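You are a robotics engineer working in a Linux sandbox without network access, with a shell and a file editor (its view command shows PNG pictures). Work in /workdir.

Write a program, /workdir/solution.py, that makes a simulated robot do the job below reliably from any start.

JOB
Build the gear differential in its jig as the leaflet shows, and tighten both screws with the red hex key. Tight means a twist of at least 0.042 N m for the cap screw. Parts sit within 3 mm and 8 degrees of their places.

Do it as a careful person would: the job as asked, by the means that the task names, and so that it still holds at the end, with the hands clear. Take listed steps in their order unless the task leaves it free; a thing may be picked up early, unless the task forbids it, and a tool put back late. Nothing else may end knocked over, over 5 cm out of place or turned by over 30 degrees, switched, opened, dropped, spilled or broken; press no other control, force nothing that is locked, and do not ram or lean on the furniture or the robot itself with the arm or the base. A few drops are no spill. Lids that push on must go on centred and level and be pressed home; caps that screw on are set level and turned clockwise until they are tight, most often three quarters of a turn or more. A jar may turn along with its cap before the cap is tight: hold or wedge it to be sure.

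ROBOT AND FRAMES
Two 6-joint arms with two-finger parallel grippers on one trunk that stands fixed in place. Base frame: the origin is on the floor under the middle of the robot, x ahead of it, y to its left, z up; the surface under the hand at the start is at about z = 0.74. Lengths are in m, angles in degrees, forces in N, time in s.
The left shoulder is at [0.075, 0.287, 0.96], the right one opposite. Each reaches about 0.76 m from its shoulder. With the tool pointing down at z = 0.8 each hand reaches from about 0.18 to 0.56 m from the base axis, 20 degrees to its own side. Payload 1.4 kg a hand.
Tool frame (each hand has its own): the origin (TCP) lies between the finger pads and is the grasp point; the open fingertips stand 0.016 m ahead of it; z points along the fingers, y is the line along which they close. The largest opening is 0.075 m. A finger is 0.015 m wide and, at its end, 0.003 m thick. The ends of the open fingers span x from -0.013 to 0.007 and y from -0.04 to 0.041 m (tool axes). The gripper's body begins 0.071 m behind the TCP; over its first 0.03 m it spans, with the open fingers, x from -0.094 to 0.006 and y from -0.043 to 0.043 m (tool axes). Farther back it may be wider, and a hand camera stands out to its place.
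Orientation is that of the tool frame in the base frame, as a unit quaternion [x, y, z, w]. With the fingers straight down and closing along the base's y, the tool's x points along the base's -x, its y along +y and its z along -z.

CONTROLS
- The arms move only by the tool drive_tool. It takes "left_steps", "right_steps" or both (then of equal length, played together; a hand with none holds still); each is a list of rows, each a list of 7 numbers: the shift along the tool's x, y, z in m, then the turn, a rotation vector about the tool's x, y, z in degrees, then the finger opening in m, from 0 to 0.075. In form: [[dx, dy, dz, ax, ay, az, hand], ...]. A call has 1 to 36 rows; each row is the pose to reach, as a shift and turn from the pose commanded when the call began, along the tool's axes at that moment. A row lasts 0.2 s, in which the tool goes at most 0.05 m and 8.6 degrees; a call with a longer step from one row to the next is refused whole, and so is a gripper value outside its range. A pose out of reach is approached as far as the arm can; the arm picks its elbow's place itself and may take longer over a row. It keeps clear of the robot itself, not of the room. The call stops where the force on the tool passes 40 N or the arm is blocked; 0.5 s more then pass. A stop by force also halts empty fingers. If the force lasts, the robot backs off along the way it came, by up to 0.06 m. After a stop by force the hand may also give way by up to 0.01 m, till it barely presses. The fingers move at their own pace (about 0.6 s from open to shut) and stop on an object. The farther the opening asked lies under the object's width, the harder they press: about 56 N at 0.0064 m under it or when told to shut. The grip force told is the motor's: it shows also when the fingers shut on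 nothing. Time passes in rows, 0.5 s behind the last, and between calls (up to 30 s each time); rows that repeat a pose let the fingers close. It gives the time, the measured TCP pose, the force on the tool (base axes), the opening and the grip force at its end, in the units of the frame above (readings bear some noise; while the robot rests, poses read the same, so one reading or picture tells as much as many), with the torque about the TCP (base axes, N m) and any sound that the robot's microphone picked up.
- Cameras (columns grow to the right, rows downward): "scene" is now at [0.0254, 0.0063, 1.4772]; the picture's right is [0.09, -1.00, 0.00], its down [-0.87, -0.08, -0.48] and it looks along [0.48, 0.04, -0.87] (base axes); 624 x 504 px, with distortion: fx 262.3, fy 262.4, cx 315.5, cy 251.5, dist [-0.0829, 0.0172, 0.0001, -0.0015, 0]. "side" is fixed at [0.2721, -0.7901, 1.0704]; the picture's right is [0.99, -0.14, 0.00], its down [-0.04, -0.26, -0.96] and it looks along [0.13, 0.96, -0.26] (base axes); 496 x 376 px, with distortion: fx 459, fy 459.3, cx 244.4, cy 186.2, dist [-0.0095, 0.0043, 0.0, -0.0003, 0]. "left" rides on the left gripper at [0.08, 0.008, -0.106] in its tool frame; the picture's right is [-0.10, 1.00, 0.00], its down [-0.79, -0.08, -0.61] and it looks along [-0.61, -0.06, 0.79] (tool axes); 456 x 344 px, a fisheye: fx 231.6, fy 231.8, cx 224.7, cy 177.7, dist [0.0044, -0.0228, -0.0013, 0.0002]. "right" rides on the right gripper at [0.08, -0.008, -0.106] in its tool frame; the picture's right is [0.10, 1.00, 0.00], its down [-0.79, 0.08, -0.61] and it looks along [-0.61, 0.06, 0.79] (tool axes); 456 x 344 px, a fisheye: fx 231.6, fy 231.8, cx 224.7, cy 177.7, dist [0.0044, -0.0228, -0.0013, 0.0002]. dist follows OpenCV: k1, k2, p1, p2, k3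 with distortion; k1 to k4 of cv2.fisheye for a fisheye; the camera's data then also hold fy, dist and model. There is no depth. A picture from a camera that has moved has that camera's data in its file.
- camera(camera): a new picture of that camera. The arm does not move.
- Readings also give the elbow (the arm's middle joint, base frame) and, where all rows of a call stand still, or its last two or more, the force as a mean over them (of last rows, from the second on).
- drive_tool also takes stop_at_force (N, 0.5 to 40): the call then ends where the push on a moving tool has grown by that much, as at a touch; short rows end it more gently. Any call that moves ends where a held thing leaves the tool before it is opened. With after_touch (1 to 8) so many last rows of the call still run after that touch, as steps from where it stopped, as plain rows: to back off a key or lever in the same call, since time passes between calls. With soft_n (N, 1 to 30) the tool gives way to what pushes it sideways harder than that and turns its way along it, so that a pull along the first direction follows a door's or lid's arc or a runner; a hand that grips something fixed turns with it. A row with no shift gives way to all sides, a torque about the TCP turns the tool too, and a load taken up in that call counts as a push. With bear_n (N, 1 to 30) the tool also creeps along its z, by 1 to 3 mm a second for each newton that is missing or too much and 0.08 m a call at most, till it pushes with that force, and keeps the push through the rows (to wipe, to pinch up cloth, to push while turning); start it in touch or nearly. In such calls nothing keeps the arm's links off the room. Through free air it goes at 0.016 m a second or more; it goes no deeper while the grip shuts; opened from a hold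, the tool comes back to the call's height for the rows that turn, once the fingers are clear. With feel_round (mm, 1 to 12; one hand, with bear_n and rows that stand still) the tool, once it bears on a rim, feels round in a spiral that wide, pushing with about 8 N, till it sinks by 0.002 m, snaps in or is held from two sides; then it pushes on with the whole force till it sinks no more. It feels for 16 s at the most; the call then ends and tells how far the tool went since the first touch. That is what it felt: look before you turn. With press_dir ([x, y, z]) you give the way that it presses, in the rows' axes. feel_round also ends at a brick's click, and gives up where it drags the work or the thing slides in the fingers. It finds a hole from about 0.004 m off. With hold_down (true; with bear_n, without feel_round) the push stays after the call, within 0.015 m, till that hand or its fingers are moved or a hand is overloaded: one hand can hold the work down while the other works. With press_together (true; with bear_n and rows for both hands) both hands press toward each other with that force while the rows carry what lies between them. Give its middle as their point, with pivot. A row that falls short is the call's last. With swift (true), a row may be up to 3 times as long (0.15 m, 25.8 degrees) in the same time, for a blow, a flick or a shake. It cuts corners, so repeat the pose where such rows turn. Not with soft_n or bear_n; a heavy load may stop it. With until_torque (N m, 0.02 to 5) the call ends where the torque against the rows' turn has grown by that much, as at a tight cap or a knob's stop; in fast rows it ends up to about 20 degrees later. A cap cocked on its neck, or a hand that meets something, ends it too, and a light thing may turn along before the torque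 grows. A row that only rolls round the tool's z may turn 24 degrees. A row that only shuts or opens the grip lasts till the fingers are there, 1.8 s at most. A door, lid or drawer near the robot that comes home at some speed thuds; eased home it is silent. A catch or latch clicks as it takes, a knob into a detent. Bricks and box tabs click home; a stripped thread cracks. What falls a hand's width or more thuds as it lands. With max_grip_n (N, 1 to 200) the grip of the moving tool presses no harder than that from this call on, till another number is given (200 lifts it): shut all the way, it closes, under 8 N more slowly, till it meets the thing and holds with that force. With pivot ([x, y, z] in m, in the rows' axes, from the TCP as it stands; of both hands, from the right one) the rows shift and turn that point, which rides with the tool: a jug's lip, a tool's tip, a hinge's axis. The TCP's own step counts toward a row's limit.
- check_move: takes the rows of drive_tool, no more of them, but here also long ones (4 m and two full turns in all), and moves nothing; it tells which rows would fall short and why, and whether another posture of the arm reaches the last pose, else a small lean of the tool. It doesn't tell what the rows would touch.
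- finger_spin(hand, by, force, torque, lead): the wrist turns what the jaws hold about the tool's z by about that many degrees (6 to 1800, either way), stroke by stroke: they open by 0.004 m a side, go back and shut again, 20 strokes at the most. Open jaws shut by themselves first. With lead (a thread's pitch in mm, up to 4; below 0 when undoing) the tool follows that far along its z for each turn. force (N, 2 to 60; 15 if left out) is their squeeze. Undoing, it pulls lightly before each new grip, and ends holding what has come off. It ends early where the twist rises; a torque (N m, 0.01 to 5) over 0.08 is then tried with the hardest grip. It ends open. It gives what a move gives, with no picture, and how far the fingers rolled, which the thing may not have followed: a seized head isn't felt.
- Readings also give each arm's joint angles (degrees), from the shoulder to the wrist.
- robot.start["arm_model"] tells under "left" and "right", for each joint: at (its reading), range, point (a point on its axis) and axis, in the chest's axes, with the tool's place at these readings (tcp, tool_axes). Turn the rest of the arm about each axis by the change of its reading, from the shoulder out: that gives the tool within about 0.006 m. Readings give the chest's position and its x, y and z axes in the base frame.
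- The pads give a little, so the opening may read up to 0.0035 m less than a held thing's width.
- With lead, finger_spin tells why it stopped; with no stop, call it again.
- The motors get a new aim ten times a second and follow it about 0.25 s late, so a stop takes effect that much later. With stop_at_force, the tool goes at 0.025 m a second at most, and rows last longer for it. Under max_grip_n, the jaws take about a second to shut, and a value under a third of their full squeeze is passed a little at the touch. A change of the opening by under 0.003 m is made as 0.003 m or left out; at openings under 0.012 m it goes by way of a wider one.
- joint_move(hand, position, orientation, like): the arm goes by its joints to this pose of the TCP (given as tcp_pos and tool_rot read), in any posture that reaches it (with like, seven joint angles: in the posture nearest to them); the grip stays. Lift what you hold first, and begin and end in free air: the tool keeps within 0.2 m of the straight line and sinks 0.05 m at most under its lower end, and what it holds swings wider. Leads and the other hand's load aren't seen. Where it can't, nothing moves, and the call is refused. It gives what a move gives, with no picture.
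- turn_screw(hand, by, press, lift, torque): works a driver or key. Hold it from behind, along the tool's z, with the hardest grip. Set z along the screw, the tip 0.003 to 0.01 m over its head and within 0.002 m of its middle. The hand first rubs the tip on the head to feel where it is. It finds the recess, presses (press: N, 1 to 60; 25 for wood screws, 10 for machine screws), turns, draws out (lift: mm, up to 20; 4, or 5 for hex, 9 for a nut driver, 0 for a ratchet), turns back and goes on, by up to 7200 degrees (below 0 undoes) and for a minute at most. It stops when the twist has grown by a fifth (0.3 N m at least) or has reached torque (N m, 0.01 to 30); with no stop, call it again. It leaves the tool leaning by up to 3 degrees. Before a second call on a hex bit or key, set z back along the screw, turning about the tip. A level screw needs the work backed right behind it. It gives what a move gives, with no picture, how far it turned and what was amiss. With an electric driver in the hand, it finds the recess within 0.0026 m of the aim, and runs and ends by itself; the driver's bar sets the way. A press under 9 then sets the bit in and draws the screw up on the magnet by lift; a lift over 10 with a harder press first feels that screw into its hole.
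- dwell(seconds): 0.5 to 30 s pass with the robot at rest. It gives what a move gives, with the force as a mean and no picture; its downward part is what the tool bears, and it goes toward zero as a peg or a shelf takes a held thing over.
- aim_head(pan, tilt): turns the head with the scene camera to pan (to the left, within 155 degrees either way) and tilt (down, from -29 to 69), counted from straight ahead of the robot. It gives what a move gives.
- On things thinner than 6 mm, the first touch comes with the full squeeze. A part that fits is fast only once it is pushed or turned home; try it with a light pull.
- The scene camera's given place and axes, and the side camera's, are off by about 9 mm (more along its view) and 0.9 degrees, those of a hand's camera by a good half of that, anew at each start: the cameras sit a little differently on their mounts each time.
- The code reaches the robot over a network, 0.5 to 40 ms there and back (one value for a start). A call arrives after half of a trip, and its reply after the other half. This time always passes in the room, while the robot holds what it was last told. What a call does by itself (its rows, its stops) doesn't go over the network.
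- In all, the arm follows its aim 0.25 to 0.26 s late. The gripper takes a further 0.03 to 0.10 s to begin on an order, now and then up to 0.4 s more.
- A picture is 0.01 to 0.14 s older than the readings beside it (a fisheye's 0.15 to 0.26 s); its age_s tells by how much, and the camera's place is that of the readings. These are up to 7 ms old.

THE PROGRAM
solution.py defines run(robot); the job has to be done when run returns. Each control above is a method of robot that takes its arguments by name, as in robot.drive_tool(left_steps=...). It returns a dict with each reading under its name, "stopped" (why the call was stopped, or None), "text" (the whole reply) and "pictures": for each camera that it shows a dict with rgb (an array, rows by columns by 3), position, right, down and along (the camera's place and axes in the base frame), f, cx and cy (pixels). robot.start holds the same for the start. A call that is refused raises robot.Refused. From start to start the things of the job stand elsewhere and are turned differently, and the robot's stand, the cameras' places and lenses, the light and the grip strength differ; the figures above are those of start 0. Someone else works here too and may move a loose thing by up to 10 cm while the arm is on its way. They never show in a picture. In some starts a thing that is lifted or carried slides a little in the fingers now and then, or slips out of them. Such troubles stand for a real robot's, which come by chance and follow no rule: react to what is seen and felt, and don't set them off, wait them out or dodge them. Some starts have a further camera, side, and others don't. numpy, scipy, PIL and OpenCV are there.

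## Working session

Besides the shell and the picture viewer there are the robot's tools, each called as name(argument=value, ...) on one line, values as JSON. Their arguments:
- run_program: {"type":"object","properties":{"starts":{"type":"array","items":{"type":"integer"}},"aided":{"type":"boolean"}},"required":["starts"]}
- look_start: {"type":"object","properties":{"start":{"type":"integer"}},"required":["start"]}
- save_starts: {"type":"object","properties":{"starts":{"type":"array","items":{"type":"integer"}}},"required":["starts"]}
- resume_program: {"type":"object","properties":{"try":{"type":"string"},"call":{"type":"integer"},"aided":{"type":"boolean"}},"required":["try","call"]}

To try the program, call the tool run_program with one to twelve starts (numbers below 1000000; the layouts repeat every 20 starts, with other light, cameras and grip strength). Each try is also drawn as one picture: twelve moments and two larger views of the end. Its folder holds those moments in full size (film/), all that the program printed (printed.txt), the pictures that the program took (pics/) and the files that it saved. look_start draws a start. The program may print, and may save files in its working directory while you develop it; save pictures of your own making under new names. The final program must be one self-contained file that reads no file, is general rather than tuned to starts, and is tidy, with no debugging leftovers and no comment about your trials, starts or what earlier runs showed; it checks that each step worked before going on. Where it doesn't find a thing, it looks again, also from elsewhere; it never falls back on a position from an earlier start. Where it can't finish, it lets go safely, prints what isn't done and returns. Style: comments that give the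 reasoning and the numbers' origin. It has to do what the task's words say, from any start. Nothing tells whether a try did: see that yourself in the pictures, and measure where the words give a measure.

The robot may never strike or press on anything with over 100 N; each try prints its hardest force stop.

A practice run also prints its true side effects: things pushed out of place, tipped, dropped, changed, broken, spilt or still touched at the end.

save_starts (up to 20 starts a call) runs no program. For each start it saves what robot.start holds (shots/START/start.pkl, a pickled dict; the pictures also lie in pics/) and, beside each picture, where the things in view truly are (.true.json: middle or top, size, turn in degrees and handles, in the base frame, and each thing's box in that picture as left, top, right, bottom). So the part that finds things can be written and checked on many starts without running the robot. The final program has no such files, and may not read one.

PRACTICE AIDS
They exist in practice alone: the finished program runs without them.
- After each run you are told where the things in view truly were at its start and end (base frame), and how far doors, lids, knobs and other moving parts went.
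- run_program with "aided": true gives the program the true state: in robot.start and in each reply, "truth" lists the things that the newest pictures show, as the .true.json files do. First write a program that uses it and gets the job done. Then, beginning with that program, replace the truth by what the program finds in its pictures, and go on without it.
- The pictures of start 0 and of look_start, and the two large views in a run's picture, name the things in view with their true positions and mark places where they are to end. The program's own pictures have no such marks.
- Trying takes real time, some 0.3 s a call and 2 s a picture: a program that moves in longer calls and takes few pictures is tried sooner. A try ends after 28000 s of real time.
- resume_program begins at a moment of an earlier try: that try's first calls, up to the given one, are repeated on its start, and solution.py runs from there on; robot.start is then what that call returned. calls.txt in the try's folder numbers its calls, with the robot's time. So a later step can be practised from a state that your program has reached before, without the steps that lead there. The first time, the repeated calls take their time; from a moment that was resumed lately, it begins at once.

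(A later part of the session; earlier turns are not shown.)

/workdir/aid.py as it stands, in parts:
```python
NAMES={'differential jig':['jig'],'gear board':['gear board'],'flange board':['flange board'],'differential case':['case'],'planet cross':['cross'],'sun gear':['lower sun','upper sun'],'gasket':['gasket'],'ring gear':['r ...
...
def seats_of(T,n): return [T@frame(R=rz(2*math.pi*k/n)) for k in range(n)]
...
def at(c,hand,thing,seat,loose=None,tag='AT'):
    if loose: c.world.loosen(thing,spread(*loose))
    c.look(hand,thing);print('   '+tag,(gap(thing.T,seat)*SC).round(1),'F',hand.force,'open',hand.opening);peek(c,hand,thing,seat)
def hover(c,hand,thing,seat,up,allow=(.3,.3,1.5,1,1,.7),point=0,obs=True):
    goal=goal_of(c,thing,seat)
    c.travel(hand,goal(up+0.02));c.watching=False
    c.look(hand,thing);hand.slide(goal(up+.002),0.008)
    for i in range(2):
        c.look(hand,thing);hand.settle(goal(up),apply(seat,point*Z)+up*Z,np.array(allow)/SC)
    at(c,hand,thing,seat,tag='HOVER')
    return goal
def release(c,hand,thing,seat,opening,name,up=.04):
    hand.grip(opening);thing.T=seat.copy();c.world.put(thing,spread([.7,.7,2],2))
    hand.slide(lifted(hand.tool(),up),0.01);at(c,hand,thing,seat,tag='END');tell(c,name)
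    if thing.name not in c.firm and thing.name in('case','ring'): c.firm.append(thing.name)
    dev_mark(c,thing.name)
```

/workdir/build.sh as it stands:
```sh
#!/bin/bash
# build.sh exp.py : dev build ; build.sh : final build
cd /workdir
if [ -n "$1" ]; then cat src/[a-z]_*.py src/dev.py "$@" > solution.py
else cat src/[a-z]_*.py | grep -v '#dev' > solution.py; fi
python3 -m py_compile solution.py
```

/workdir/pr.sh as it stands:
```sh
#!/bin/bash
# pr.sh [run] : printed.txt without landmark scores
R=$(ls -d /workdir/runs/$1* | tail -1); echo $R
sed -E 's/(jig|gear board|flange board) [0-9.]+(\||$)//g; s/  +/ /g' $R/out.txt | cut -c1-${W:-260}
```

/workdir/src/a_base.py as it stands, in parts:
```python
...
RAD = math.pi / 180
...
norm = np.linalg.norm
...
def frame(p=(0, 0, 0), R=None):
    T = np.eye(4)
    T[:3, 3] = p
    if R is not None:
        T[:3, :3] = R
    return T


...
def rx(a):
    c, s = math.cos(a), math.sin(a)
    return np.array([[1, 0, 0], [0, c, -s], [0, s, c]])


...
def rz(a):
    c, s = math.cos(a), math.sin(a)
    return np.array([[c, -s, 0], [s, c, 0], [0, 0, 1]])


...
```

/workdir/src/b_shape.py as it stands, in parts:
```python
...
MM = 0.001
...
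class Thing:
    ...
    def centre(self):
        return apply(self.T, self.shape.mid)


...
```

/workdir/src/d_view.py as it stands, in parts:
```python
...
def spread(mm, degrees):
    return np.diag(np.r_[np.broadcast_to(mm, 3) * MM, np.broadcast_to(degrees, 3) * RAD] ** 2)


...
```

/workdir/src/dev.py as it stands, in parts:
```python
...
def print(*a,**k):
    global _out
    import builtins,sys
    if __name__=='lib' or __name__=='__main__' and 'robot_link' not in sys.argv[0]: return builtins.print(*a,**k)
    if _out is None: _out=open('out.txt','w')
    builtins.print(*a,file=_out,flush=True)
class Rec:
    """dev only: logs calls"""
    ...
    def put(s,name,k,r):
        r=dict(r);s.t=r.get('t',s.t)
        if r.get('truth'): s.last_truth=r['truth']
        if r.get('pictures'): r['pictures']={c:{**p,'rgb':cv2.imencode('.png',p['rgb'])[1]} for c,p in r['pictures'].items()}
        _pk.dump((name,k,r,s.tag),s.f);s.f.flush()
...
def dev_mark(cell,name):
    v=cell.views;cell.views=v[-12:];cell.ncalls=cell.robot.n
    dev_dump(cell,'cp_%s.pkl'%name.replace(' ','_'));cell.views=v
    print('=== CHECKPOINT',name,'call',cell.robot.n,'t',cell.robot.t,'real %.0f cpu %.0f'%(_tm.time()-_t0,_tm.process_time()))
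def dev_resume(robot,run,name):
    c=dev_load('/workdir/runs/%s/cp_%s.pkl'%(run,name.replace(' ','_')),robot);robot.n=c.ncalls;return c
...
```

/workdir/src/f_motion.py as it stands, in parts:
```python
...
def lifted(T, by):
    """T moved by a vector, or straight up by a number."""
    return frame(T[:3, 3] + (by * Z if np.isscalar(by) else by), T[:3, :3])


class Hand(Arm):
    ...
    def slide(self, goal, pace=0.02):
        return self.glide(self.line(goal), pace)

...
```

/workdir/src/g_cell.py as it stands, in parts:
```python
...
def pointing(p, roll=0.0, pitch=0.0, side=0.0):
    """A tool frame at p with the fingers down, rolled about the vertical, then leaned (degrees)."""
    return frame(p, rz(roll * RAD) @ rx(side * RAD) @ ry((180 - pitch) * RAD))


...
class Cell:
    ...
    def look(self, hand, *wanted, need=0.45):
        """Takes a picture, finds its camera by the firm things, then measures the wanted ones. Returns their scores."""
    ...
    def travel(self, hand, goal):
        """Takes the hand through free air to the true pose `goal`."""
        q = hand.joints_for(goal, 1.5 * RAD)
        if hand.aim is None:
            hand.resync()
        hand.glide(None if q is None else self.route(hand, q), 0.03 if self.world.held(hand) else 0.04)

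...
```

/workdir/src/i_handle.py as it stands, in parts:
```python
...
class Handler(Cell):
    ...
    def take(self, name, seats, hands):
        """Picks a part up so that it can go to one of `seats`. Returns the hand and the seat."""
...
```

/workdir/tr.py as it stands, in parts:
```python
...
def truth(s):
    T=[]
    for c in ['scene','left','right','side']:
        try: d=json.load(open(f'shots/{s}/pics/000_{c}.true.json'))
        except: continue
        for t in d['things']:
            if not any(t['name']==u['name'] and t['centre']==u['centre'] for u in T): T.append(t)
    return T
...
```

```bash
cd /workdir && cat src/f_motion.py src/g_cell.py src/i_handle.py
```

```text
# ---------------------------------------------------------------------------- moving

class Trouble(Exception):
    """A step did not work out."""


def between(A, B, f):
    return nudge(A, gap(B, A) * f)


def lifted(T, by):
    """T moved by a vector, or straight up by a number."""
    return frame(T[:3, 3] + (by * Z if np.isscalar(by) else by), T[:3, :3])


class Hand(Arm):
    """Drives one arm against its friction.

    A joint stays put until its command is about BAND ahead, then follows that far behind. So the command leads
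    each joint by its band while it is to move, and returns to the joint afterwards.
    """

    BAND = np.array([0.3, 1.9, 0.85, 1.1, 0.9, 0.7]) * RAD
    SCATTER = np.array([0.06, 0.25, 0.4, 0.15, 0.1, 0.1]) * RAD  # of a small step, as the joint breaks free

    def __init__(self, robot, name):
        super().__init__(robot.start, name)
        self.robot, self.world = robot, None
        self.aim, self.jaws = None, self.opening
        # Friction differs from arm to arm, so these are learnt as it moves: the lead while gliding, and the
        # lead that breaks a joint free in a short or a long kick, either way round.
        self.band = self.BAND * 0.85
        self.stiction = np.array([[self.BAND * 1.35] * 2, [self.BAND * [1.5, 0.9, 1, 1, 1, 1]] * 2])

    def call(self, control, **arguments):
        reply = getattr(self.robot, control)(**arguments)
        self.world.read(reply)
        return reply

    def resync(self):
        """Makes the commanded pose known again, after a stop or a control that chose its own way. Free air only."""
        for rise in (0, 0.004, 0.01):
            T = lifted(self.chain.fk(self.q), rise)
            try:
                self.call("joint_move", hand=self.name, position=T[:3, 3].tolist(), like=self.chain.reading(self.q),
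                          orientation=Rotation.from_matrix(T[:3, :3]).as_quat().tolist())
                self.aim = T
                return
            except self.robot.Refused:
                continue

    def play(self, commands, **options):
        """Runs rows through these commanded joints. Returns the last reply."""
        origin = self.chain.fk(self.q) if self.aim is None else self.aim
        poses = [origin]
        for q in commands:
            T, last = self.chain.fk(q), poses[-1]
            step = gap(T, last)
            n = math.ceil(max(norm(step[:3]) / 0.048, norm(step[3:]) / (8.3 * RAD), 1e-9))
            poses += [between(last, T, (i + 1) / n) for i in range(n)]
        for first in range(0, len(poses) - 1, 36):
            part = [inv(poses[first]) @ T for T in poses[first + 1:first + 37]]
            rows = [[*D[:3, 3], *(rotvec(D) / RAD), self.jaws] for D in part]
            reply = self.call("drive_tool", **{self.name + "_steps": np.array(rows).tolist()}, **options)
            if reply["stopped"] or "out of reach" in reply["text"] or options.keys() - {"max_grip_n"}:
                self.aim = None
                return reply
        if self.aim is not None:
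            self.aim = poses[-1]
        return reply

    def line(self, goal, start=None):
        """Joints along the straight line to the true pose `goal`, or None if the arm can't follow it."""
        start = self.tool() if start is None else start
        step = gap(goal, start)
        n = math.ceil(max(norm(step[:3]) / 0.012, norm(step[3:]) / (4 * RAD), 1e-9))
        path = [self.joints_for(between(start, goal, (i + 1) / n), 1.5 * RAD) for i in range(n)]
        return None if any(q is None for q in path) else path

    def paced(self, path, pace):
        """The joint path from the present pose, cut into rows of `pace` metres that start and end gently."""
        path = np.array([self.q] + list(path))
        poses = [self.chain.fk(q) for q in path]
        steps = np.array([gap(b, a) for a, b in zip(poses, poses[1:])])
        length = np.r_[0, np.cumsum(np.maximum(norm(steps[:, :3], axis=1), 0.3 * norm(steps[:, 3:], axis=1)) + 1e-9)]
        n = math.ceil(length[-1] / pace)
        speed = np.minimum(1, np.minimum(np.arange(1, n + 3), np.arange(n + 2, 0, -1)) / 2.5) if n > 1 else np.ones(1)
        marks = np.r_[0, np.cumsum(speed)] / speed.sum() * length[-1]
        return np.array([np.interp(marks, length, column) for column in path.T]).T

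    def glide(self, path, pace=0.03):
        """Follows a joint path and comes to rest, so that a picture taken next is a still one."""
        if path is None:
            raise Trouble(f"the {self.name} arm can't reach there")
        path = self.paced(path, pace)
        way = np.clip(np.diff(path, axis=0) / (0.04 * RAD), -1, 1)
        commands = list(np.clip(path[1:] + way * self.band, self.chain.lo + 0.003, self.chain.hi - 0.003))
        reply = self.play(commands + commands[-1:] * 2 + [path[-1]])
        if self.aim is not None:
            short = (path[-1] - self.q) * way[-1] * (np.abs(path[-1] - path[0]) > 0.8 * RAD)
            self.band = np.clip(self.band + 0.3 * np.clip(short, -0.6 * RAD, 0.6 * RAD), 0.4 * self.BAND, 1.6 * self.BAND)
        if (np.abs(self.q - path[-1]) > self.BAND + 1.2 * RAD).any():
            print("glide off", self.name, (self.q - path[-1]) / RAD, reply["stopped"], reply["text"][:200].split("left_tcp")[0])  #dev
            self.aim = None
        return reply

    def slide(self, goal, pace=0.02):
        return self.glide(self.line(goal), pace)

    def inch(self, step):
        """Turns joints by small amounts, each with a short kick that barely breaks it free."""
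        before, long = self.q, (np.abs(step) > 0.7 * RAD) | (np.arange(6) == 0)
        which, gain = (long.astype(int), (step > 0).astype(int), range(6)), np.where(long, 1.0, 0.5)
        kick, rows = np.sign(step) * self.stiction[which] + step / gain, np.where(long, 3, 1)
        self.play([before + np.where(rows > i, kick, step) for i in range(rows[step != 0].max() + 2)])
        short = np.abs(step) - np.sign(step) * (self.q - before)
        self.stiction[which] += 0.5 * np.clip(short / gain, -0.4 * RAD, 0.4 * RAD)
        self.stiction = np.clip(self.stiction, 0.5 * self.BAND, 2.4 * self.BAND)

    def settle(self, goal, point, allow, tries=8):
        """Brings the tool to the true pose `goal` within `allow` (shift at `point`, turn; base axes).

        Each round uses only the joints whose gain outweighs their scatter. Returns whether it got there.
        """
        for _ in range(tries):
            T = self.tool()
            tip = apply(inv(goal), point)
            error = np.r_[point - apply(T, tip), gap(goal, T)[3:]] / allow
            if np.abs(error).max() < 1 or _ == tries - 1: print("  settle", _, (error * allow * SC).round(2))  #dev
            if np.abs(error).max() < 1:
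                return True
            J = self.chain.jacobian(self.q)
            J[:3] += np.cross(J[3:].T, apply(T, tip) - T[:3, 3]).T
            J, best = J / allow[:, None], None
            for choice in range(1, 64):
                used = np.array([choice >> j & 1 for j in range(6)], bool)
                step = np.zeros(6)
                step[used] = np.linalg.solve(J[:, used].T @ J[:, used] + np.eye(used.sum()) * (0.2 / RAD) ** 2, J[:, used].T @ error)
                cost = 3 * norm(error - J @ step) ** 2 + ((J * self.SCATTER)[:, used] ** 2).sum()
                if best is None or cost < best[0]:
                    best = cost, step
            self.inch(best[1])
        return False

    def grip(self, opening, force=200, wait=5):
        self.jaws = opening
        return self.call("drive_tool", **{self.name + "_steps": [[0, 0, 0, 0, 0, 0, opening]] * wait}, max_grip_n=force)


# ---------------------------------------------------------------------------- the work place

KIND = {"jig": "jig", "gear board": "gear board", "flange board": "flange board", "case": "case", "lower sun": "sun",
        "cross": "cross", "upper sun": "sun", "gasket": "gasket", "ring": "ring", "first screw": "screw",
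        "second screw": "screw", "key": "key", "bearing": "bearing", "cup": "cup"}
MARKS = ("jig", "gear board", "flange board")
LIMB = 0.045  # half the thickness of an arm's links


def pointing(p, roll=0.0, pitch=0.0, side=0.0):
    """A tool frame at p with the fingers down, rolled about the vertical, then leaned (degrees)."""
    return frame(p, rz(roll * RAD) @ rx(side * RAD) @ ry((180 - pitch) * RAD))


def apart(a, b, far=0.04):
    """The gap between two things; gaps over `far` are given as `far`."""
    if norm(a.centre() - b.centre()) > a.shape.radius + b.shape.radius + far:
        return far
    for one, other in ((a, b), (b, a)):
        pts = apply(inv(other.T) @ one.T, one.shape.skin)
        pts = pts[((pts > other.shape.lo - far) & (pts < other.shape.hi + far)).all(1)]
        if len(pts):
            far = min(far, other.shape.distance(pts).min())
    return far


def lowest(thing):
    return (thing.shape.skin @ thing.T[2, :3]).min() + thing.T[2, 3]


class Cell:
    """Both hands in their surroundings: looking, and getting about without touching anything."""

    def __init__(self, robot):
        self.robot, self.rng, self.views, self.walls = robot, np.random.default_rng(0), [], []
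        self.left, self.right = self.hands = Hand(robot, "left"), Hand(robot, "right")
        self.world = self.left.world = self.right.world = World(self.hands, KIND)
        self.things = self.world.things
        self.firm = list(MARKS)  # things whose places can be trusted to steady a picture

    def other(self, hand):
        return self.left if hand is self.right else self.right

    def picture(self, hand):
        view = View(self.robot.camera(camera=hand.name)["pictures"][hand.name])
        view.T = hand.tool() @ hand.eye()
        # The gripper's rails hide all below a third of a focal length; the lens's circle ends at 0.98.
        y, x = np.indices(view.free.shape)
        view.free[(y > view.c[1] + 0.3 * view.f[1]) | (np.hypot(x - view.c[0], y - view.c[1]) > 0.96 * view.f[0])] = 0
        view.balance()
        return view

    def look(self, hand, *wanted, need=0.45):
        """Takes a picture, finds its camera by the firm things, then measures the wanted ones. Returns their scores."""
        view, world = self.picture(hand), self.world
        eye = world.slot[hand.name].start + 12
        if world.P.diagonal()[eye:eye + 3].max() > (0.6 * MM) ** 2 and not world.held(hand):
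            world.measure(hand, view, hand.body()[0], 0.4)
        firm = [self.things[name] for name in self.firm if name in self.things and self.things[name] not in wanted]
        firm.sort(key=lambda t: norm(t.centre() - view.T[:3, 3]) / math.sqrt(t.shape.radius))
        view.T = hand.tool() @ hand.eye()
        seen = {}
        if world.orient(hand, view, firm):
            for thing in firm + list(wanted):
                if thing.name in MARKS or thing in wanted or norm(thing.centre() - view.T[:3, 3]) < 0.22:
                    world.last = None  #dev
                    seen[thing.name] = world.measure(hand, view, thing, need if thing in wanted else 0.5)
                    seen[thing.name + "#"] = world.last  #dev
        view.T, view.own = hand.tool() @ hand.eye(), world.scene(hand)[len(self.things):]
        view.cache, view.steady = {}, any((seen.get(t.name) or 0) >= 0.5 for t in firm)
        self.views.append(view)
        dev_look(self, hand, view, seen, wanted)  #dev
        return [seen.get(thing.name) for thing in wanted]

    def limbs(self, hand, q):
        pts = hand.chain.links(q + hand.bend(q, hand.fix))[1]
        pts[0] = pts[0] - 0.16 * Z  # the shoulder stands on a post
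        return np.concatenate([np.linspace(pts[i], pts[i + 1], n) for i, n in ((0, 4), (1, 6), (2, 6), (3, 2))])

    def room(self, hand, q, fingers=None, load=None, skip=(), extra=(), far=0.04):
        """The least gap between the arm at the joints q, with `load` (a thing and its grip), and all else."""
        T, other = hand.tool(q), self.other(hand)
        own = hand.body(T, fingers) + ([load[0].at(T @ load[1])] if load else [])
        rest = [t for t in self.things.values() if t.name not in skip and t.name != own[-1].name] + list(extra) + self.walls
        limbs = self.limbs(hand, q)
        far = min([far] + [lowest(t) - TABLE for t in own] + [t.distance(limbs).min() - LIMB for t in self.walls]
                  + [t.distance(limbs[:7]).min() - LIMB for t in own])
        if other.name not in skip:
            theirs, body = self.limbs(other, other.q), other.body()
            # The robot refuses to come near itself, so the arms keep a further 15 mm apart.
            far = min([far + 0.015, norm(limbs[:, None] - theirs, axis=2).min() - 2 * LIMB]
                      + [t.distance(limbs).min() - LIMB for t in body] + [t.distance(theirs).min() - LIMB for t in own]
                      + [apart(a, b, far + 0.015) for a in own for b in body]) - 0.015
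        for a in own:
            for b in rest:
                far = apart(a, b, far)
        return far

    def load(self, hand):
        thing = self.world.held(hand)
        return thing and (thing, self.world.grips[thing.name][1])

    def raised(self, hand, q, height):
        """Joints for the pose at q lifted by `height`, drawn in toward the shoulder as far as the reach needs."""
        T = hand.tool(q)
        inward = unit((hand.chain.base - T[:3, 3]) * [1, 1, 0])
        tries = (hand.joints_for(lifted(T, height * (Z + k * inward)), 1.5 * RAD) for k in (0, 0.25, 0.5, 1))
        return next((found for found in tries if found is not None), None)

    def route(self, hand, goal):
        """A joint path to the joints `goal` that keeps 25 mm from everything, or as much as its ends allow."""
        load = self.load(hand)
        ends = [min(0.025, self.room(hand, q, load=load)) for q in (hand.q, goal)]
        places = [hand.tool(q)[:3, 3] for q in (hand.q, goal)]

        def spare(corners, least):
            worst, path = 1.0, []
            for a, b in zip(corners, corners[1:]):
                path += list(np.linspace(a, b, 2 + int(np.abs(b - a) @ [1, 1, 1, 0.6, 0.6, 0.4] / (3 * RAD)))[1:])
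            for i in self.rng.permutation(len(path)):
                p = hand.tool(path[i])[:3, 3]
                need = min([0.025] + [end - 0.003 + 0.25 * norm(p - place) for end, place in zip(ends, places)])
                worst = min(worst, self.room(hand, path[i], load=load, far=0.026) - need)
                if worst < least:
                    break
            return worst, path

        best = -1.0, None
        heights = [(0, 0), (0.04, 0), (0, 0.04), (0.04, 0.04), (0.08, 0.04), (0.04, 0.08), (0.09, 0.09), (0.14, 0.14)]
        for i, (up, down) in enumerate(heights + list(self.rng.uniform(0, 0.14, (40, 2)))):
            corners = [hand.q, self.raised(hand, hand.q, up), self.raised(hand, goal, down), goal]
            if i >= len(heights):
                corners.insert(2, hand.joints_for(pointing(self.rng.uniform([0.2, -0.15, 0.92], [0.42, 0.15, 1.05])
                                                           + hand.chain.base[1] * Y, self.rng.uniform(-60, 60))))
            best = max(best, spare([q for q in corners if q is not None], best[0]), key=lambda found: found[0])
            if best[0] >= 0:
                break
        if best[0] < 0: print("route", hand.name, i, round(best[0] * 1e3, 1), np.round(ends, 3))  #dev
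        return best[1] if best[0] > -0.012 else None

    def travel(self, hand, goal):
        """Takes the hand through free air to the true pose `goal`."""
        q = hand.joints_for(goal, 1.5 * RAD)
        if hand.aim is None:
            hand.resync()
        hand.glide(None if q is None else self.route(hand, q), 0.03 if self.world.held(hand) else 0.04)

    def park(self, hand):
        self.travel(hand, pointing([0.25, math.copysign(0.42, hand.chain.base[1]), 0.98]))

    def behold(self, hand, point, bearing, slope, distance, *wanted):
        """Looks at `point` from about that distance, along a ray of about that bearing and slope from the vertical.

        The point comes to lie 22 degrees above the picture's middle, clear of the fingers. Returns the scores of
        the wanted things, or None if there is no such view.
        """
        eye = hand.eye()
        ray = eye[:3, :3] @ unit([0, -0.4, 1])
        changes = itertools.product(range(-120, 121, 20), range(-30, 31, 10), (0, 0.025, 0.05), (0, -20, 20))
        blocks = [t for t in self.things.values() if t.distance(point) > 0.025]
        for turn, lean, farther, side in sorted(changes, key=lambda c: norm(np.array(c) / [40, 15, 0.03, 15])):
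            T = pointing(point, bearing + turn, slope + lean - 15, side) @ frame(-eye[:3, 3] - ray * (distance + farther))
            q, camera = hand.joints_for(T, 6 * RAD), apply(T, eye[:3, 3])
            if (q is not None and self.room(hand, q, SHAPES["open"], self.load(hand), far=0.025) >= 0.025
                    and trace(blocks, camera, unit(point - camera)[None])[0][0] > distance + farther - 0.03):
                hand.jaws = hand.jaws if self.world.held(hand) else 0.075
                self.travel(hand, T)
                return self.look(hand, *wanted)
        return None


# ---------------------------------------------------------------------------- taking and setting parts

class Hold:
    """A way to hold a part: the point between the pads (mm along its axis), the width there, how far the
    fingertips reach past that point, the squeeze, and the step between the closing directions that work."""

    def __init__(self, height, width, past, force, step=15, flip=False, first=0):
        self.height, self.width, self.past, self.force = height * MM, width * MM, past * MM, force
        self.turns, self.flip = range(first, 360, step), flip

    def frame(self, turn, lean):
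        """The tool in the part's frame. The finger widens backward, so a deep hold lies a little behind its front."""
        R = (rx(math.pi) if self.flip else np.eye(3)) @ pointing([0, 0, 0], turn, lean)[:3, :3]
        return frame(self.height * Z, R) @ frame([0, 0, self.past - 0.016])


HOLDS = {"case": Hold(31, 54, 8, 200), "lower sun": Hold(32, 28, 4.5, 200), "cross": Hold(4.7, 27.8, 2.2, 200, 90),
         "upper sun": Hold(9, 8, 8, 200, flip=True), "gasket": Hold(0.75, 54.2, 2.5, 6), "ring": Hold(16.5, 19.4, 5, 200),
         "screw": Hold(16, 6.6, 3, 200), "key": Hold(86, 13.2, 14, 200, 180), "bearing": Hold(4.5, 31.8, 3.5, 200),
         "cup": Hold(12, 16, 6, 200)}


class Handler(Cell):
    """Plans grips, and picks parts up with them."""

    def comfort(self, hand, T, fingers, skip, extra=(), want=0.004):
        """How good a working pose is: about 0 at best, None if it is out of reach or touches something."""
        q = hand.joints_for(T, 5 * RAD)
        if q is None or hand.joints_for(lifted(T, 0.025), 2 * RAD) is None:
            return None
        room = min(self.room(hand, q, f, None, skip, extra, 3 * want) for f in fingers)
        if room < 0.0003:
            return None
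        spare = np.minimum(q - hand.chain.lo, hand.chain.hi - q)
        spare[2] = q[2] - hand.chain.crank - 15 * RAD
        return -want / room + 1 / 3 - (np.maximum(0, 1 - spare / (25 * RAD)) ** 2).sum() - 0.1 * abs(q[5]) - 0.3 * abs(q[4])

    def plan(self, thing, hold, seats, hands, extra=()):
        """The best (merit, hand, tool in the part's frame, seat, opening) to take `thing` to one of `seats`."""
        best, skip = None, (thing.name, "left", "right")
        shut, eased = finger_shape(hold.width), finger_shape(hold.width + 0.005)
        wide = {gap: finger_shape(min(0.075, hold.width + gap)) for gap in (0.016, 0.009)}
        for hand in hands:
            placing = {}
            for lean in sorted(range(-50, 51, 5), key=abs):
                if best and best[0] > -abs(lean) / 25:
                    break
                for turn in hold.turns:
                    grip = hold.frame(turn, lean)
                    T = thing.T @ grip
                    if T[2, 2] > -0.55 or abs(T[2, 1]) > 0.62 or hand.joints_for(T) is None:
                        continue
                    if apart(hand.body(T, shut)[1], thing) < 0.004:
                        continue
                    takes = [(self.comfort(hand, T, (fingers, shut), skip), gap) for gap, fingers in wide.items()]
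                    takes = [(merit - 0.004 / gap + 0.25, gap) for merit, gap in takes if merit is not None]
                    for seat in seats if takes else ():
                        key = tuple((seat @ grip)[:3].round(3).ravel() + 0)
                        if key not in placing:
                            placing[key] = self.comfort(hand, seat @ grip, (eased,), skip, extra)
                        if placing[key] is not None:
                            merit = max(takes)[0] + placing[key] - abs(lean) / 25 - 2 * (1 + T[2, 2])
                            if best is None or merit > best[0]:
                                best = merit, hand, grip, seat, min(0.075, hold.width + max(takes)[1])
        return best

    def take(self, name, seats, hands):
        """Picks a part up so that it can go to one of `seats`. Returns the hand and the seat."""
        thing, hold = self.things[name], HOLDS.get(name) or HOLDS[KIND[name]]
        found = self.plan(thing, hold, seats, hands)
        if found is None:
            raise Trouble(f"no grip on the {name}")
        merit, hand, grip, seat, hand.jaws = found
        print("plan", name, hand.name, round(merit, 2), (hand.joints_for(thing.T @ grip) / RAD).round(0), (hand.joints_for(seat @ grip) / RAD).round(0), hand.jaws)  #dev

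        def goal(back=0.0):
            return lifted(thing.T @ grip, back * unit(Z - (thing.T @ grip)[:3, 2]))

        self.travel(hand, goal(0.045))
        self.look(hand, thing)
        hand.slide(goal(hold.past + 0.014))
        self.look(hand, thing)
        allow = np.r_[0.7 * MM, 0.7 * MM, 1.2 * MM, [1.5 * RAD] * 3]
        hand.settle(goal(hold.past + 0.014), thing.centre(), allow * [2, 2, 4, 1, 1, 1], 3)
        hand.slide(goal(0.002), 0.008)
        self.look(hand, thing)
        hand.settle(goal(), apply(thing.T, hold.height * Z), allow)
        self.look(hand, thing)
        hand.settle(goal(), apply(thing.T, hold.height * Z), allow)
        hand.grip(0, hold.force)
        print("gripped", hand.opening, (gap(hand.tool(), goal()) * SC).round(1))  #dev
        self.world.put(thing, spread(1, 2), hand)
        hand.slide(lifted(hand.tool(), 0.035), 0.01)
        self.look(hand, thing)
        print("in hand", hand.opening, (gap(inv(hand.tool()) @ thing.T @ grip, np.eye(4)) * SC).round(1))  #dev
        return hand, seat
```

```bash
cd /workdir && cat src/dev.py aid.py exp5.py exp6.py lib.py show.py tr.py mont.py
```

```text
import pickle as _pk, time as _tm, os as _os, io as _io
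np.set_printoptions(precision=3,suppress=True,linewidth=170)
SC=np.array([1e3,1e3,1e3,57.3,57.3,57.3])
_out=None
def print(*a,**k):
    global _out
    import builtins,sys
    if __name__=='lib' or __name__=='__main__' and 'robot_link' not in sys.argv[0]: return builtins.print(*a,**k)
    if _out is None: _out=open('out.txt','w')
    builtins.print(*a,file=_out,flush=True)
class Rec:
    """dev only: logs calls"""
    def __init__(s,robot):
        s.r=robot;s.start=robot.start;s.Refused=robot.Refused;s.f=open('log.pkl','wb');s.n=0;s.tag=None;s.truth={};s.t=0
        s.put('start',{},robot.start)
    def put(s,name,k,r):
        r=dict(r);s.t=r.get('t',s.t)
        if r.get('truth'): s.last_truth=r['truth']
        if r.get('pictures'): r['pictures']={c:{**p,'rgb':cv2.imencode('.png',p['rgb'])[1]} for c,p in r['pictures'].items()}
        _pk.dump((name,k,r,s.tag),s.f);s.f.flush()
    def __getattr__(s,name):
        def f(**k):
            try: r=getattr(s.r,name)(**k)
            except s.Refused as e:
                print('REFUSED',name,e);raise
            s.n+=1;s.put(name,k,r)
            if name in('finger_spin','turn_screw') or r.get('stopped') or 'bear_n' in k or 'sound' in r.get('text',''):
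                print('  [%d %s] %s | %s'%(s.n,name,r.get('stopped'),' ; '.join(l for l in r['text'].split('\n') if not l.startswith(('left_','right_','chest','head pan','left joints','right joints')))[:500]))
            return r
        return f
def load_log(d):
    L=[];f=open(d+'/log.pkl','rb')
    while True:
        try: e=_pk.load(f)
        except EOFError: break
        for p in (e[2].get('pictures') or {}).values(): p['rgb']=cv2.imdecode(p['rgb'],1)
        L.append(e)
    return L
def rpose(r,h): return frame(r[h+'_tcp_pos'],Rotation.from_quat(r[h+'_tool_rot']).as_matrix())
def down(p,yaw=0,pitch=0,side=0): return frame(p,rz(yaw*RAD)@rx(side*RAD)@ry((180-pitch)*RAD))
class _P(_pk.Pickler):
    def persistent_id(s,o):
        if isinstance(o,type) and globals().get(o.__name__) is o and o.__module__ not in('builtins',) and not o.__module__.startswith(('scipy','numpy')): return 'c:'+o.__name__
        if isinstance(o,Rec): return 'robot'
        if isinstance(o,Shape):
            for k,v in SHAPES.items():
                if v is o: return 's:'+k
    def reducer_override(s,o):
        if type(o).__name__ in globals() and globals()[type(o).__name__] is type(o) and hasattr(o,'__dict__') and not type(o).__module__.startswith(('scipy','numpy')):
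            d=dict(o.__dict__)
            if 'cache' in d: d['cache']={}
            return (_blank_proxy,(type(o),),d)
        return NotImplemented
import copyreg as _cr
_blank_proxy=object.__new__
def dev_dump(o,f): _P(open(f,'wb')).dump(o)
def dev_load(f,robot=None):
    class U(_pk.Unpickler):
        def persistent_load(s,p): return robot if p=='robot' else SHAPES[p[2:]] if p[0]=='s' else globals()[p[2:]]
    return U(open(f,'rb')).load()
_t0=_tm.time()
def dev_mark(cell,name):
    v=cell.views;cell.views=v[-12:];cell.ncalls=cell.robot.n
    dev_dump(cell,'cp_%s.pkl'%name.replace(' ','_'));cell.views=v
    print('=== CHECKPOINT',name,'call',cell.robot.n,'t',cell.robot.t,'real %.0f cpu %.0f'%(_tm.time()-_t0,_tm.process_time()))
def dev_resume(robot,run,name):
    c=dev_load('/workdir/runs/%s/cp_%s.pkl'%(run,name.replace(' ','_')),robot);robot.n=c.ncalls;return c
def dev_look(cell,hand,view,seen,wanted):
    n=cell.robot.n;o=[]
    for k,v in seen.items():
        if k.endswith('#') or v is None: continue
        f=seen[k+'#'];o.append('%s %.2f'%(k,v)+(' %s v%.1f m%.0f'%((f[0]*SC).round(1),f[1],f[2]) if any(t.name==k for t in wanted) or f[2]>25 else ''))
    print(' look',n,hand.name,'|'.join(o))
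    _os.makedirs('v',exist_ok=True)
    dev_dump((view,[t.at(t.T.copy()) for t in cell.things.values()],[t.name for t in wanted],hand.tool()),'v/%04d.pkl'%n)
NAMES={'differential jig':['jig'],'gear board':['gear board'],'flange board':['flange board'],'differential case':['case'],'planet cross':['cross'],'sun gear':['lower sun','upper sun'],'gasket':['gasket'],'ring gear':['ring'],'hub bearing':['bearing'],'drive cup':['cup'],'cap screw':['first screw','second screw'],'red hex key':['key']}
def aided_init(c,truth):
    for t in truth:
        if 'leaflet' in t['name']:
            c.walls=[Thing('leaflet',Shape([box('white',0,270,425,198)],30),frame([*t['centre'][:2],TABLE],rz(t['yaw']*RAD)))]
        if t['name'] not in NAMES: continue
        ns=NAMES[t['name']];n=ns[t['tilt']>150] if 'sun' in t['name'] else [n for n in ns if n not in c.things][0]
        sh=SHAPES[KIND[n]]
        if n in MARKS:
            T=frame([*t['centre'][:2],TABLE],rz((t['yaw']+90)*RAD));cov=spread([1e-3]*3,1e-3) if n=='jig' else spread([2,2,.1],[.02,.02,1])
        else:
            T=frame(t['centre'],rz(t['yaw']*RAD)@rx(math.pi*(t['tilt']>150)))@frame(-sh.mid);tl=t['tilt']%180
            cov=spread([1.5,1.5,.7],[tl+.5,tl+.5,2])
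        c.world.put(Thing(n,sh,T),cov)
def tell(c,*names):
    c.robot.camera(camera='scene')
    for t in c.robot.last_truth:
        if any(n in t['name'] for n in names): print('   TRUTH',t['name'],np.array(t['centre'])*1e3,t['yaw'],t['tilt'],t['foot_top_z'])
def show(c,*names):
    for n in names:
        t=c.things[n];print('   EST',n,(t.centre()*1e3).round(1),'yaw %.1f'%(math.atan2(t.T[1,0],t.T[0,0])/RAD),'axis',(t.T[:3,2]/RAD).round(1)[:2])
def seats_of(T,n): return [T@frame(R=rz(2*math.pi*k/n)) for k in range(n)]
def warm(c):
    for h in c.hands: c.park(h)
    J=c.things['jig'].T[:3,3]
    for h,s in((c.left,1),(c.right,-1)):
        for p,roll,pitch,side,op in(([-.06,.16,.2],0,0,0,.075),([-.03,.07,.16],-40,10,0,.02),([-.05,.2,.14],50,0,-20,.02),([0,.12,.17],-80,0,0,.05)):
            h.jaws=op;T=pointing(J+np.array(p)*[1,s,1],roll*s,pitch,side*s)
            try: c.travel(h,T)
            except Trouble as e: print(e);continue
            c.look(h)
        c.park(h)
def peek(c,hand,thing,seat):
    """observer's opinion without changing the filter"""
    import copy
    if not getattr(c,'watching',0): return
    o=c.other(hand);c.look(o);v=c.views[-1];t=thing.at(thing.T.copy())
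    sc,_=fit_thing(t,[v],c.world.scene(o),spread(1.5,1.5))
    d=gap(t.T,thing.T)[:3];r=unit(thing.centre()-v.T[:3,3]);d-=r*(d@r)
    print('   peek %.2f'%sc,(d*1e3).round(1))
def goal_of(c,thing,seat): return lambda z: lifted(seat@inv(c.world.grips[thing.name][1]),z)
def at(c,hand,thing,seat,loose=None,tag='AT'):
    if loose: c.world.loosen(thing,spread(*loose))
    c.look(hand,thing);print('   '+tag,(gap(thing.T,seat)*SC).round(1),'F',hand.force,'open',hand.opening);peek(c,hand,thing,seat)
def hover(c,hand,thing,seat,up,allow=(.3,.3,1.5,1,1,.7),point=0,obs=True):
    goal=goal_of(c,thing,seat)
    c.travel(hand,goal(up+0.02));c.watching=False
    c.look(hand,thing);hand.slide(goal(up+.002),0.008)
    for i in range(2):
        c.look(hand,thing);hand.settle(goal(up),apply(seat,point*Z)+up*Z,np.array(allow)/SC)
    at(c,hand,thing,seat,tag='HOVER')
    return goal
def release(c,hand,thing,seat,opening,name,up=.04):
    hand.grip(opening);thing.T=seat.copy();c.world.put(thing,spread([.7,.7,2],2))
    hand.slide(lifted(hand.tool(),up),0.01);at(c,hand,thing,seat,tag='END');tell(c,name)
    if thing.name not in c.firm and thing.name in('case','ring'): c.firm.append(thing.name)
    dev_mark(c,thing.name)
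def run(robot):
    robot=Rec(robot);c=dev_resume(robot,'010_start1','case');c.firm.append('case')
    case=c.things['case'];case.T=c.things['jig'].T@frame([0,0,.0285],rz(90*RAD));c.world.put(case,spread([.2,.2,.4],[.1,.1,.5]));c.look(c.left)
    C=lambda z:case.T@frame([0,0,z*MM])
    hand,seat=c.take('lower sun',seats_of(lifted(C(-10.3),.024),24),[c.left]);thing=c.things['lower sun'];seat=lifted(seat,-.024)
    goal=hover(c,hand,thing,seat,.0298+.003);c.seat=seat;dev_mark(c,'sun hover')
    for z in(.028,.025):
        hand.slide(goal(z),0.003);at(c,hand,thing,seat,(1,2))
    release(c,hand,thing,seat,.036,'sun')
    hand,seat=c.take('cross',seats_of(lifted(C(31.5),.007)@frame(R=rz(45*RAD)),4),[c.left]);thing=c.things['cross'];seat=lifted(seat,-.007)
    goal=hover(c,hand,thing,seat,.0088+.003);c.seat=seat;dev_mark(c,'cross hover')
    for z in(.006,):
        hand.slide(goal(z),0.003);at(c,hand,thing,seat,(1,2))
    release(c,hand,thing,seat,.036,'cross')
    hand,seat=c.take('upper sun',seats_of(C(73.3)@frame(R=rx(math.pi)),24),[c.left]);thing=c.things['upper sun']
    goal=hover(c,hand,thing,seat,.006,point=.038);c.seat=seat;dev_mark(c,'upper hover')
    for z in(.001,):
        hand.slide(goal(z),0.003);at(c,hand,thing,seat,(1,2))
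    release(c,hand,thing,seat,.02,'sun')
def run(robot):
    robot=Rec(robot);c=Handler(robot)
    for h in c.hands: c.park(h)
    robot.aim_head(pan=0,tilt=60);robot.dwell(seconds=.5);robot.camera(camera='scene')
    tr=robot.last_truth;aided_init(c,[t for t in tr if 'board' in t['name'] or 'jig' in t['name'] or 'leaflet' in t['name']])
    for h,b,s in((c.left,'gear board',1),(c.right,'flange board',-1)):
        B=c.things[b].T[:3,3]
        for dx,dy,bear,slope,d in((0,-.07,-10,15,.27),(.09,-.05,-45,25,.23),(-.09,-.05,-80,15,.23),(-.08,.12,20,5,.23),(.09,.12,50,25,.23)):
            r=c.behold(h,B+[dx,dy*s,0.008],bear*s,slope,d);print(r,h.q/RAD)
        c.park(h)
    dev_mark(c,'survey')
import glob,os,sys,pickle
for _f in sorted(glob.glob('/workdir/src/[a-z]_*.py'))+['/workdir/src/dev.py']: exec(compile(open(_f).read(),_f,'exec'))
from mont import mont
def overlay(v,things,others=(),k=2,box=None,gamma=1):
    im=v.rgb[:,:,::-1].copy()
    if gamma!=1: im=((im/255.)**gamma*255).astype(np.uint8)
    x0,y0,x1,y1=box if box is not None else (0,0,im.shape[1],im.shape[0])
    M=np.array([[k,0,-k*x0+(k-1)/2],[0,k,-k*y0+(k-1)/2]],float)
    im=cv2.warpAffine(im,M,(int((x1-x0)*k),int((y1-y0)*k)),flags=cv2.INTER_CUBIC)
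    for t in things:
        e=Edges(v,t,list(others)+list(things),most=3000)
        for p,n in zip(e.px@M[:,:2].T+M[:,2],e.n):
            d=np.array([n[1],-n[0]])*0.8
            cv2.line(im,tuple(np.int32((p-d)*16)),tuple(np.int32((p+d)*16)),(255,0,255),1,cv2.LINE_AA,4)
    return im
def around(v,p,r):
    c=v.project(np.array(p,float));w=r/norm(p-v.T[:3,3])*v.f[0];return (c[0]-w,c[1]-w,c[0]+w,c[1]+w)
def crop(v,things,p,r,size=300,others=(),gamma=1):
    b=around(v,p,r);return cv2.resize(overlay(v,things,others,size/(b[2]-b[0]),b,gamma),(size,size))
"""show.py run ids|all|a-b [-r radius_mm (0: whole picture)] [-n no overlay] [-s size] [-c cols] [-t thing]"""
from lib import *
import argparse
a=argparse.ArgumentParser();a.add_argument('run');a.add_argument('ids',nargs='*');a.add_argument('-r',type=float,default=45);a.add_argument('-n',action='store_true')
a.add_argument('-s',type=int,default=320);a.add_argument('-c',type=int,default=4);a.add_argument('-t');a.add_argument('-o',default='view/a.png');a.add_argument('-b',action='store_true');a.add_argument('-g',type=float,default=0.8);a.add_argument('-z',type=float,default=0);a=a.parse_args()
d=glob.glob('runs/%s*'%a.run)[0];have=sorted(int(os.path.basename(f)[:4]) for f in glob.glob(d+'/v/*.pkl'))
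ids=[]
for s in a.ids or ['0-99999']:
    lo,hi=(s.split('-')*2)[:2];ids+=[i for i in have if int(lo)<=i<=int(hi)]
ims=[]
for i in ids:
    v,th,wanted,tool=dev_load(d+'/v/%04d.pkl'%i);T={t.name:t for t in th}
    for plain in([True,False] if a.b else [a.n]):
        draw=[] if plain else th+v.own[:1]+[t for t in v.own if 'fingers' in t.name]
        if a.r==0: im=overlay(v,draw,k=a.s/320,box=(0,0,456,270),gamma=a.g)
        else:
            n=a.t or (wanted[0] if wanted else 'jig');im=crop(v,draw,(T[n].centre() if n in T else T['jig'].centre())+a.z*1e-3*Z,a.r*1e-3,a.s,gamma=a.g)
        cv2.putText(im,str(i),(3,14),0,0.5,(0,0,255),1);ims.append(im)
mont(ims,a.o,1,a.c);print(ids)
import json,glob,numpy as np,pickle
def truth(s):
    T=[]
    for c in ['scene','left','right','side']:
        try: d=json.load(open(f'shots/{s}/pics/000_{c}.true.json'))
        except: continue
        for t in d['things']:
            if not any(t['name']==u['name'] and t['centre']==u['centre'] for u in T): T.append(t)
    return T
if __name__=='__main__':
  from collections import defaultdict
  D=defaultdict(list)
  for s in range(20):
    for t in truth(s): D[t['name']].append((s,t))
  for n,l in D.items():
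    print('==',n, set(tuple(t['size']) for s,t in l))
    print('; '.join('%d:(%d,%d,%d) y%d t%d'%(s,*[round(1000*x) for x in t['centre']],t['yaw'],t['tilt']) for s,t in l))
  for s in range(20):
    d=pickle.load(open(f'shots/{s}/start.pkl','rb'))
    print(s,d['left_tcp_pos'],d['right_tcp_pos'],d['chest position'],d['head pan, tilt'],{c:(p['rgb'].shape[:2],p['f']) for c,p in d['pictures'].items()})
import sys,cv2,numpy as np,os
def mont(files,dst,k=1.5,cols=3,box=None):
    T=[]
    for f in files:
        im=cv2.imread(f) if isinstance(f,str) else f
        if box: im=im[box[1]:box[3],box[0]:box[2]]
        im=cv2.resize(im,None,fx=k,fy=k,interpolation=cv2.INTER_CUBIC)
        if isinstance(f,str): cv2.putText(im,os.path.basename(f)[:-4],(3,14),0,0.5,(255,0,255),1)
        T.append(im)
    H=max(t.shape[0] for t in T);W=max(t.shape[1] for t in T)
    T=[np.pad(t,((0,H-t.shape[0]),(0,W-t.shape[1]),(0,0))) for t in T]
    cols=min(cols,len(T))
    while len(T)%cols: T.append(np.zeros_like(T[0]))
    cv2.imwrite(dst,np.vstack([np.hstack(T[i:i+cols]) for i in range(0,len(T),cols)]))
if __name__=='__main__':
    mont(sys.argv[4:],sys.argv[1],float(sys.argv[2]),int(sys.argv[3]))
```

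```bash
cd /workdir && sed -i 's/self.aim, self.jaws = None, self.opening$/self.aim, self.jaws = None, min(self.opening, 0.075)/' src/f_motion.py && grep -n "self.aim, self.jaws" src/f_motion.py && rm -f geo1.pkl geo2.pkl && ls view runs && python3 -c "
from tr import *
for t in truth(1): print(t)
" | cut -c1-330
```

```text
31:        self.aim, self.jaws = None, min(self.opening, 0.075)
runs:
002_start4
003_start0
004_start0
005_start7
006_start10
006_start7
007_start7
008_start7
009_start1
010_start1
011_start1
012_start22
012_start23
012_start24
012_start26
012_start27
012_start29
012_start31
012_start32
012_start33
012_start35
012_start37
012_start38

view:
a.png
b.png
m0.png
m1.png
m2.png
{'name': 'differential case', 'centre': [0.245, 0.128, 0.762], 'size': [0.054, 0.054, 0.044], 'yaw': 81.0, 'tilt': 0, 'foot_top_z': [0.74, 0.784], 'box': [277, 296, 302, 324]}
{'name': 'sun gear', 'centre': [0.364, 0.384, 0.759], 'size': [0.028, 0.028, 0.038], 'yaw': 28.0, 'tilt': 0, 'foot_top_z': [0.74, 0.778], 'box': [191, 238, 203, 252]}
{'name': 'planet cross', 'centre': [0.46, 0.142, 0.748], 'size': [0.049, 0.049, 0.015], 'yaw': 54.0, 'tilt': 5, 'foot_top_z': [0.739, 0.758], 'box': [296, 224, 312, 237]}
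{'name': 'sun gear', 'centre': [0.41, 0.285, 0.767], 'size': [0.028, 0.028, 0.038], 'yaw': -90.0, 'tilt': 180, 'foot_top_z': [0.748, 0.786], 'box': [237, 230, 249, 243]}
{'name': 'gasket', 'centre': [0.29, -0.144, 0.758], 'size': [0.054, 0.054, 0.002], 'yaw': -85.0, 'tilt': 0, 'foot_top_z': [0.757, 0.758], 'box': [404, 302, 429, 327]}
{'name': 'ring gear', 'centre': [0.461, -0.132, 0.75], 'size': [0.059, 0.059, 0.021], 'yaw': 102.0, 'tilt': 0, 'foot_top_z': [0.74, 0.761], 'box': [401, 237, 426, 260]}
{'name': 'hub bearing', 'centre': [0.283, -0.215, 0.76], 'size': [0.032, 0.032, 0.008], 'yaw': -85.0, 'tilt': 0, 'foot_top_z': [0.756, 0.764], 'box': [441, 315, 457, 330]}
{'name': 'drive cup', 'centre': [0.27, 0.192, 0.759], 'size': [0.016, 0.016, 0.022], 'yaw': 57.0, 'tilt': 0, 'foot_top_z': [0.748, 0.77], 'box': [260, 291, 269, 301]}
{'name': 'cap screw', 'centre': [0.36, -0.135, 0.757], 'size': [0.007, 0.007, 0.018], 'yaw': -175.0, 'tilt': 0, 'foot_top_z': [0.748, 0.766]}
{'name': 'cap screw', 'centre': [0.293, -0.259, 0.757], 'size': [0.007, 0.007, 0.018], 'yaw': -130.0, 'tilt': 0, 'foot_top_z': [0.748, 0.766]}
{'name': 'red hex key', 'centre': [0.397, -0.229, 0.795], 'size': [0.056, 0.014, 0.094], 'yaw': -85.0, 'tilt': 0, 'foot_top_z': [0.748, 0.842], 'box': [453, 256, 476, 272]}
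{'name': 'flange board', 'centre': [0.339, -0.186, 0.762], 'size': [0.18, 0.18, 0.044], 'yaw': -85.0, 'tilt': 0, 'foot_top_z': [0.74, 0.784], 'box': [394, 259, 479, 343]}
{'name': 'differential jig', 'centre': [0.355, 0.02, 0.761], 'size': [0.12, 0.084, 0.043], 'yaw': -90.0, 'tilt': 0, 'foot_top_z': [0.74, 0.783], 'box': [317, 256, 374, 298]}
{'name': 'gear board', 'centre': [0.355, 0.23, 0.759], 'size': [0.18, 0.18, 0.039], 'yaw': -90.0, 'tilt': 0, 'foot_top_z': [0.74, 0.779], 'box': [211, 226, 303, 303]}
```

View /workdir/start0/pics/000_scene.png

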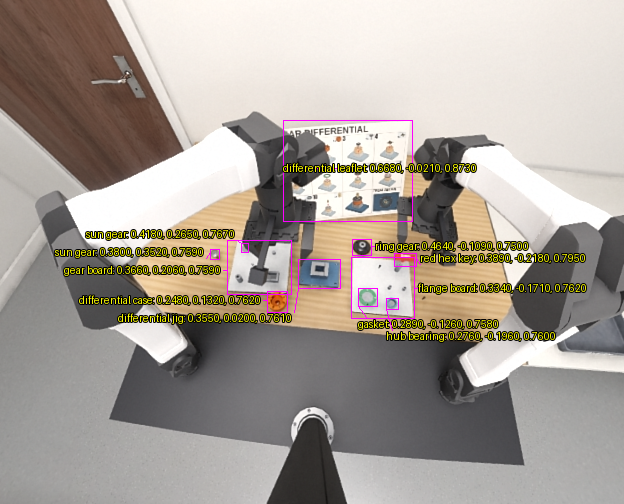

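```bash
cd /workdir && ./pr.sh 011 | tail -40; ls runs/011_start1
```

```text
/workdir/runs/011_start1
calls.txt
film
film.png
log.pkl
pics
printed.txt
solution.py
vsed: can't read /workdir/runs/011_start1/out.txt: No such file or directory
```

```bash
cd /workdir && cat runs/011_start1/printed.txt | cut -c1-220 | tail -30; ls runs/010_start1; cat >> aid.py <<'E'
def refresh(c,name):
    """aid: puts a thing where the truth says if it has been moved"""
    for cam in('scene','left','right'):
        c.robot.camera(camera=cam)
        ts=[t for t in c.robot.last_truth if name in NAMES.get(t['name'],[])]
        old=c.things[name]
        if 'sun' in name: ts=[t for t in ts if (t['tilt']>150)==(old.T[2,2]<0)]
        if 'screw' in name: ts=[t for t in ts if t['centre'][2]<.79]
        if not ts: continue
        t=min(ts,key=lambda t:norm(np.array(t['centre'])-old.centre()))
        if norm(np.array(t['centre'])-old.centre())>.004:
            print('MOVED',name,t);sh=old.shape;tl=t['tilt']%180
            old.T=frame(t['centre'],rz(t['yaw']*RAD)@rx(math.pi*(t['tilt']>150)))@frame(-sh.mid);c.world.put(old,spread([1.5,1.5,.7],[tl+.5,tl+.5,2]))
        return
E
cat > exp5.py <<'E'
def run(robot):
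    robot=Rec(robot);c=dev_resume(robot,'010_start1','case');c.firm.append('case')
    case=c.things['case'];case.T=c.things['jig'].T@frame([0,0,.0285],rz(90*RAD));c.world.put(case,spread([.2,.2,.4],[.1,.1,.5]));c.look(c.left)
    C=lambda z:case.T@frame([0,0,z*MM])
    c.travel(c.left,pointing([.33,.33,.95]));refresh(c,'upper sun');refresh(c,'lower sun')
    hand,seat=c.take('lower sun',seats_of(lifted(C(-10.3),.024),24),[c.left]);thing=c.things['lower sun'];seat=lifted(seat,-.024)
    goal=hover(c,hand,thing,seat,.0298+.003);c.seat=seat;dev_mark(c,'sun hover')
    for z in(.028,.025):
        hand.slide(goal(z),0.003);at(c,hand,thing,seat,(1,2))
    release(c,hand,thing,seat,.036,'sun')
    refresh(c,'cross');refresh(c,'upper sun')
    hand,seat=c.take('cross',seats_of(lifted(C(31.5),.007)@frame(R=rz(45*RAD)),4),[c.left]);thing=c.things['cross'];seat=lifted(seat,-.007)
    goal=hover(c,hand,thing,seat,.0088+.003);c.seat=seat;dev_mark(c,'cross hover')
    for z in(.006,):
        hand.slide(goal(z),0.003);at(c,hand,thing,seat,(1,2))
    release(c,hand,thing,seat,.036,'cross')
    refresh(c,'upper sun')
    hand,seat=c.take('upper sun',seats_of(C(73.3)@frame(R=rx(math.pi)),24),[c.left]);thing=c.things['upper sun']
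    goal=hover(c,hand,thing,seat,.006,point=.038);c.seat=seat;dev_mark(c,'upper hover')
    for z in(.001,):
        hand.slide(goal(z),0.003);at(c,hand,thing,seat,(1,2))
    release(c,hand,thing,seat,.02,'sun')
E
./build.sh aid.py exp5.py
```

```text
 look 76 left gear board 0.96|lower sun 0.73 [ 0.9 -0.7 -0.1 -0.2 -0.1 -0. ] v2.9 m1
 look 78 left gear board 0.96|lower sun 0.58 [ 0.5  0.  -0.2  0.2 -0.2 -0. ] v1.1 m1
  settle 1 [-0.7  -0.8  -2.03  0.03  0.52 -0.03]
 look 81 left gear board 0.95|lower sun 0.55 [ 0.1  0.2  0.1  0.4  0.1 -0. ] v1.1 m1
  settle 3 [ 0.07  0.15 -0.58  0.12  0.08  0.03]
 look 85 left gear board 0.95|lower sun 0.55 [ 0.2  0.2 -0.4  0.1  0.1 -0. ] v1.0 m1
  settle 1 [-0.13  0.3  -0.45 -0.05  0.13  0.12]
gripped 0.0263 [ 0.1 -0.2  0.5  0.1 -0.1 -0.1]
 look 89 left gear board 0.95|lower sun 0.66 [ 0.4 -0.2 -0.9 -0.3  0.9  0. ] v2.8 m1
in hand 0.0263 [-0.4  0.   0.8  0.2  1.  -0.1]
route right 47 -16.8 [0.025 0.025]
Traceback (most recent call last):
  File "solution.py", line 1400, in run
    goal=hover(c,hand,thing,seat,.0298+.003);c.seat=seat;dev_mark(c,'sun hover')
  File "solution.py", line 1384, in hover
    if obs: watch(c,hand,[goal(up+0.02),goal(0)],apply(seat,point*Z)+up*Z)
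            ~~~~~^^^^^^^^^^^^^^^^^^^^^^^^^^^^^^^^^^^^^^^^^^^^^^^^^^^^^^^^^
  File "solution.py", line 1367, in watch
    if pose is not None: other.jaws=.01;c.travel(other,pose);print('watch from',((pose@other.eye())[:3,3]-point)*1e3)
                                        ~~~~~~~~^^^^^^^^^^^^
  File "solution.py", line 1134, in travel
    hand.glide(None if q is None else self.route(hand, q), 0.03 if self.world.held(hand) else 0.04)
    ~~~~~~~~~~^^^^^^^^^^^^^^^^^^^^^^^^^^^^^^^^^^^^^^^^^^^^^^^^^^^^^^^^^^^^^^^^^^^^^^^^^^^^^^^^^^^^^
  File "solution.py", line 933, in glide
    raise Trouble(f"the {self.name} arm can't reach there")
<run_path>.Trouble: the right arm can't reach there
calls.txt
cp_cal.pkl
cp_case.pkl
cp_case_hover.pkl
film
film.png
log.pkl
pics
printed.txt
solution.py
v
```

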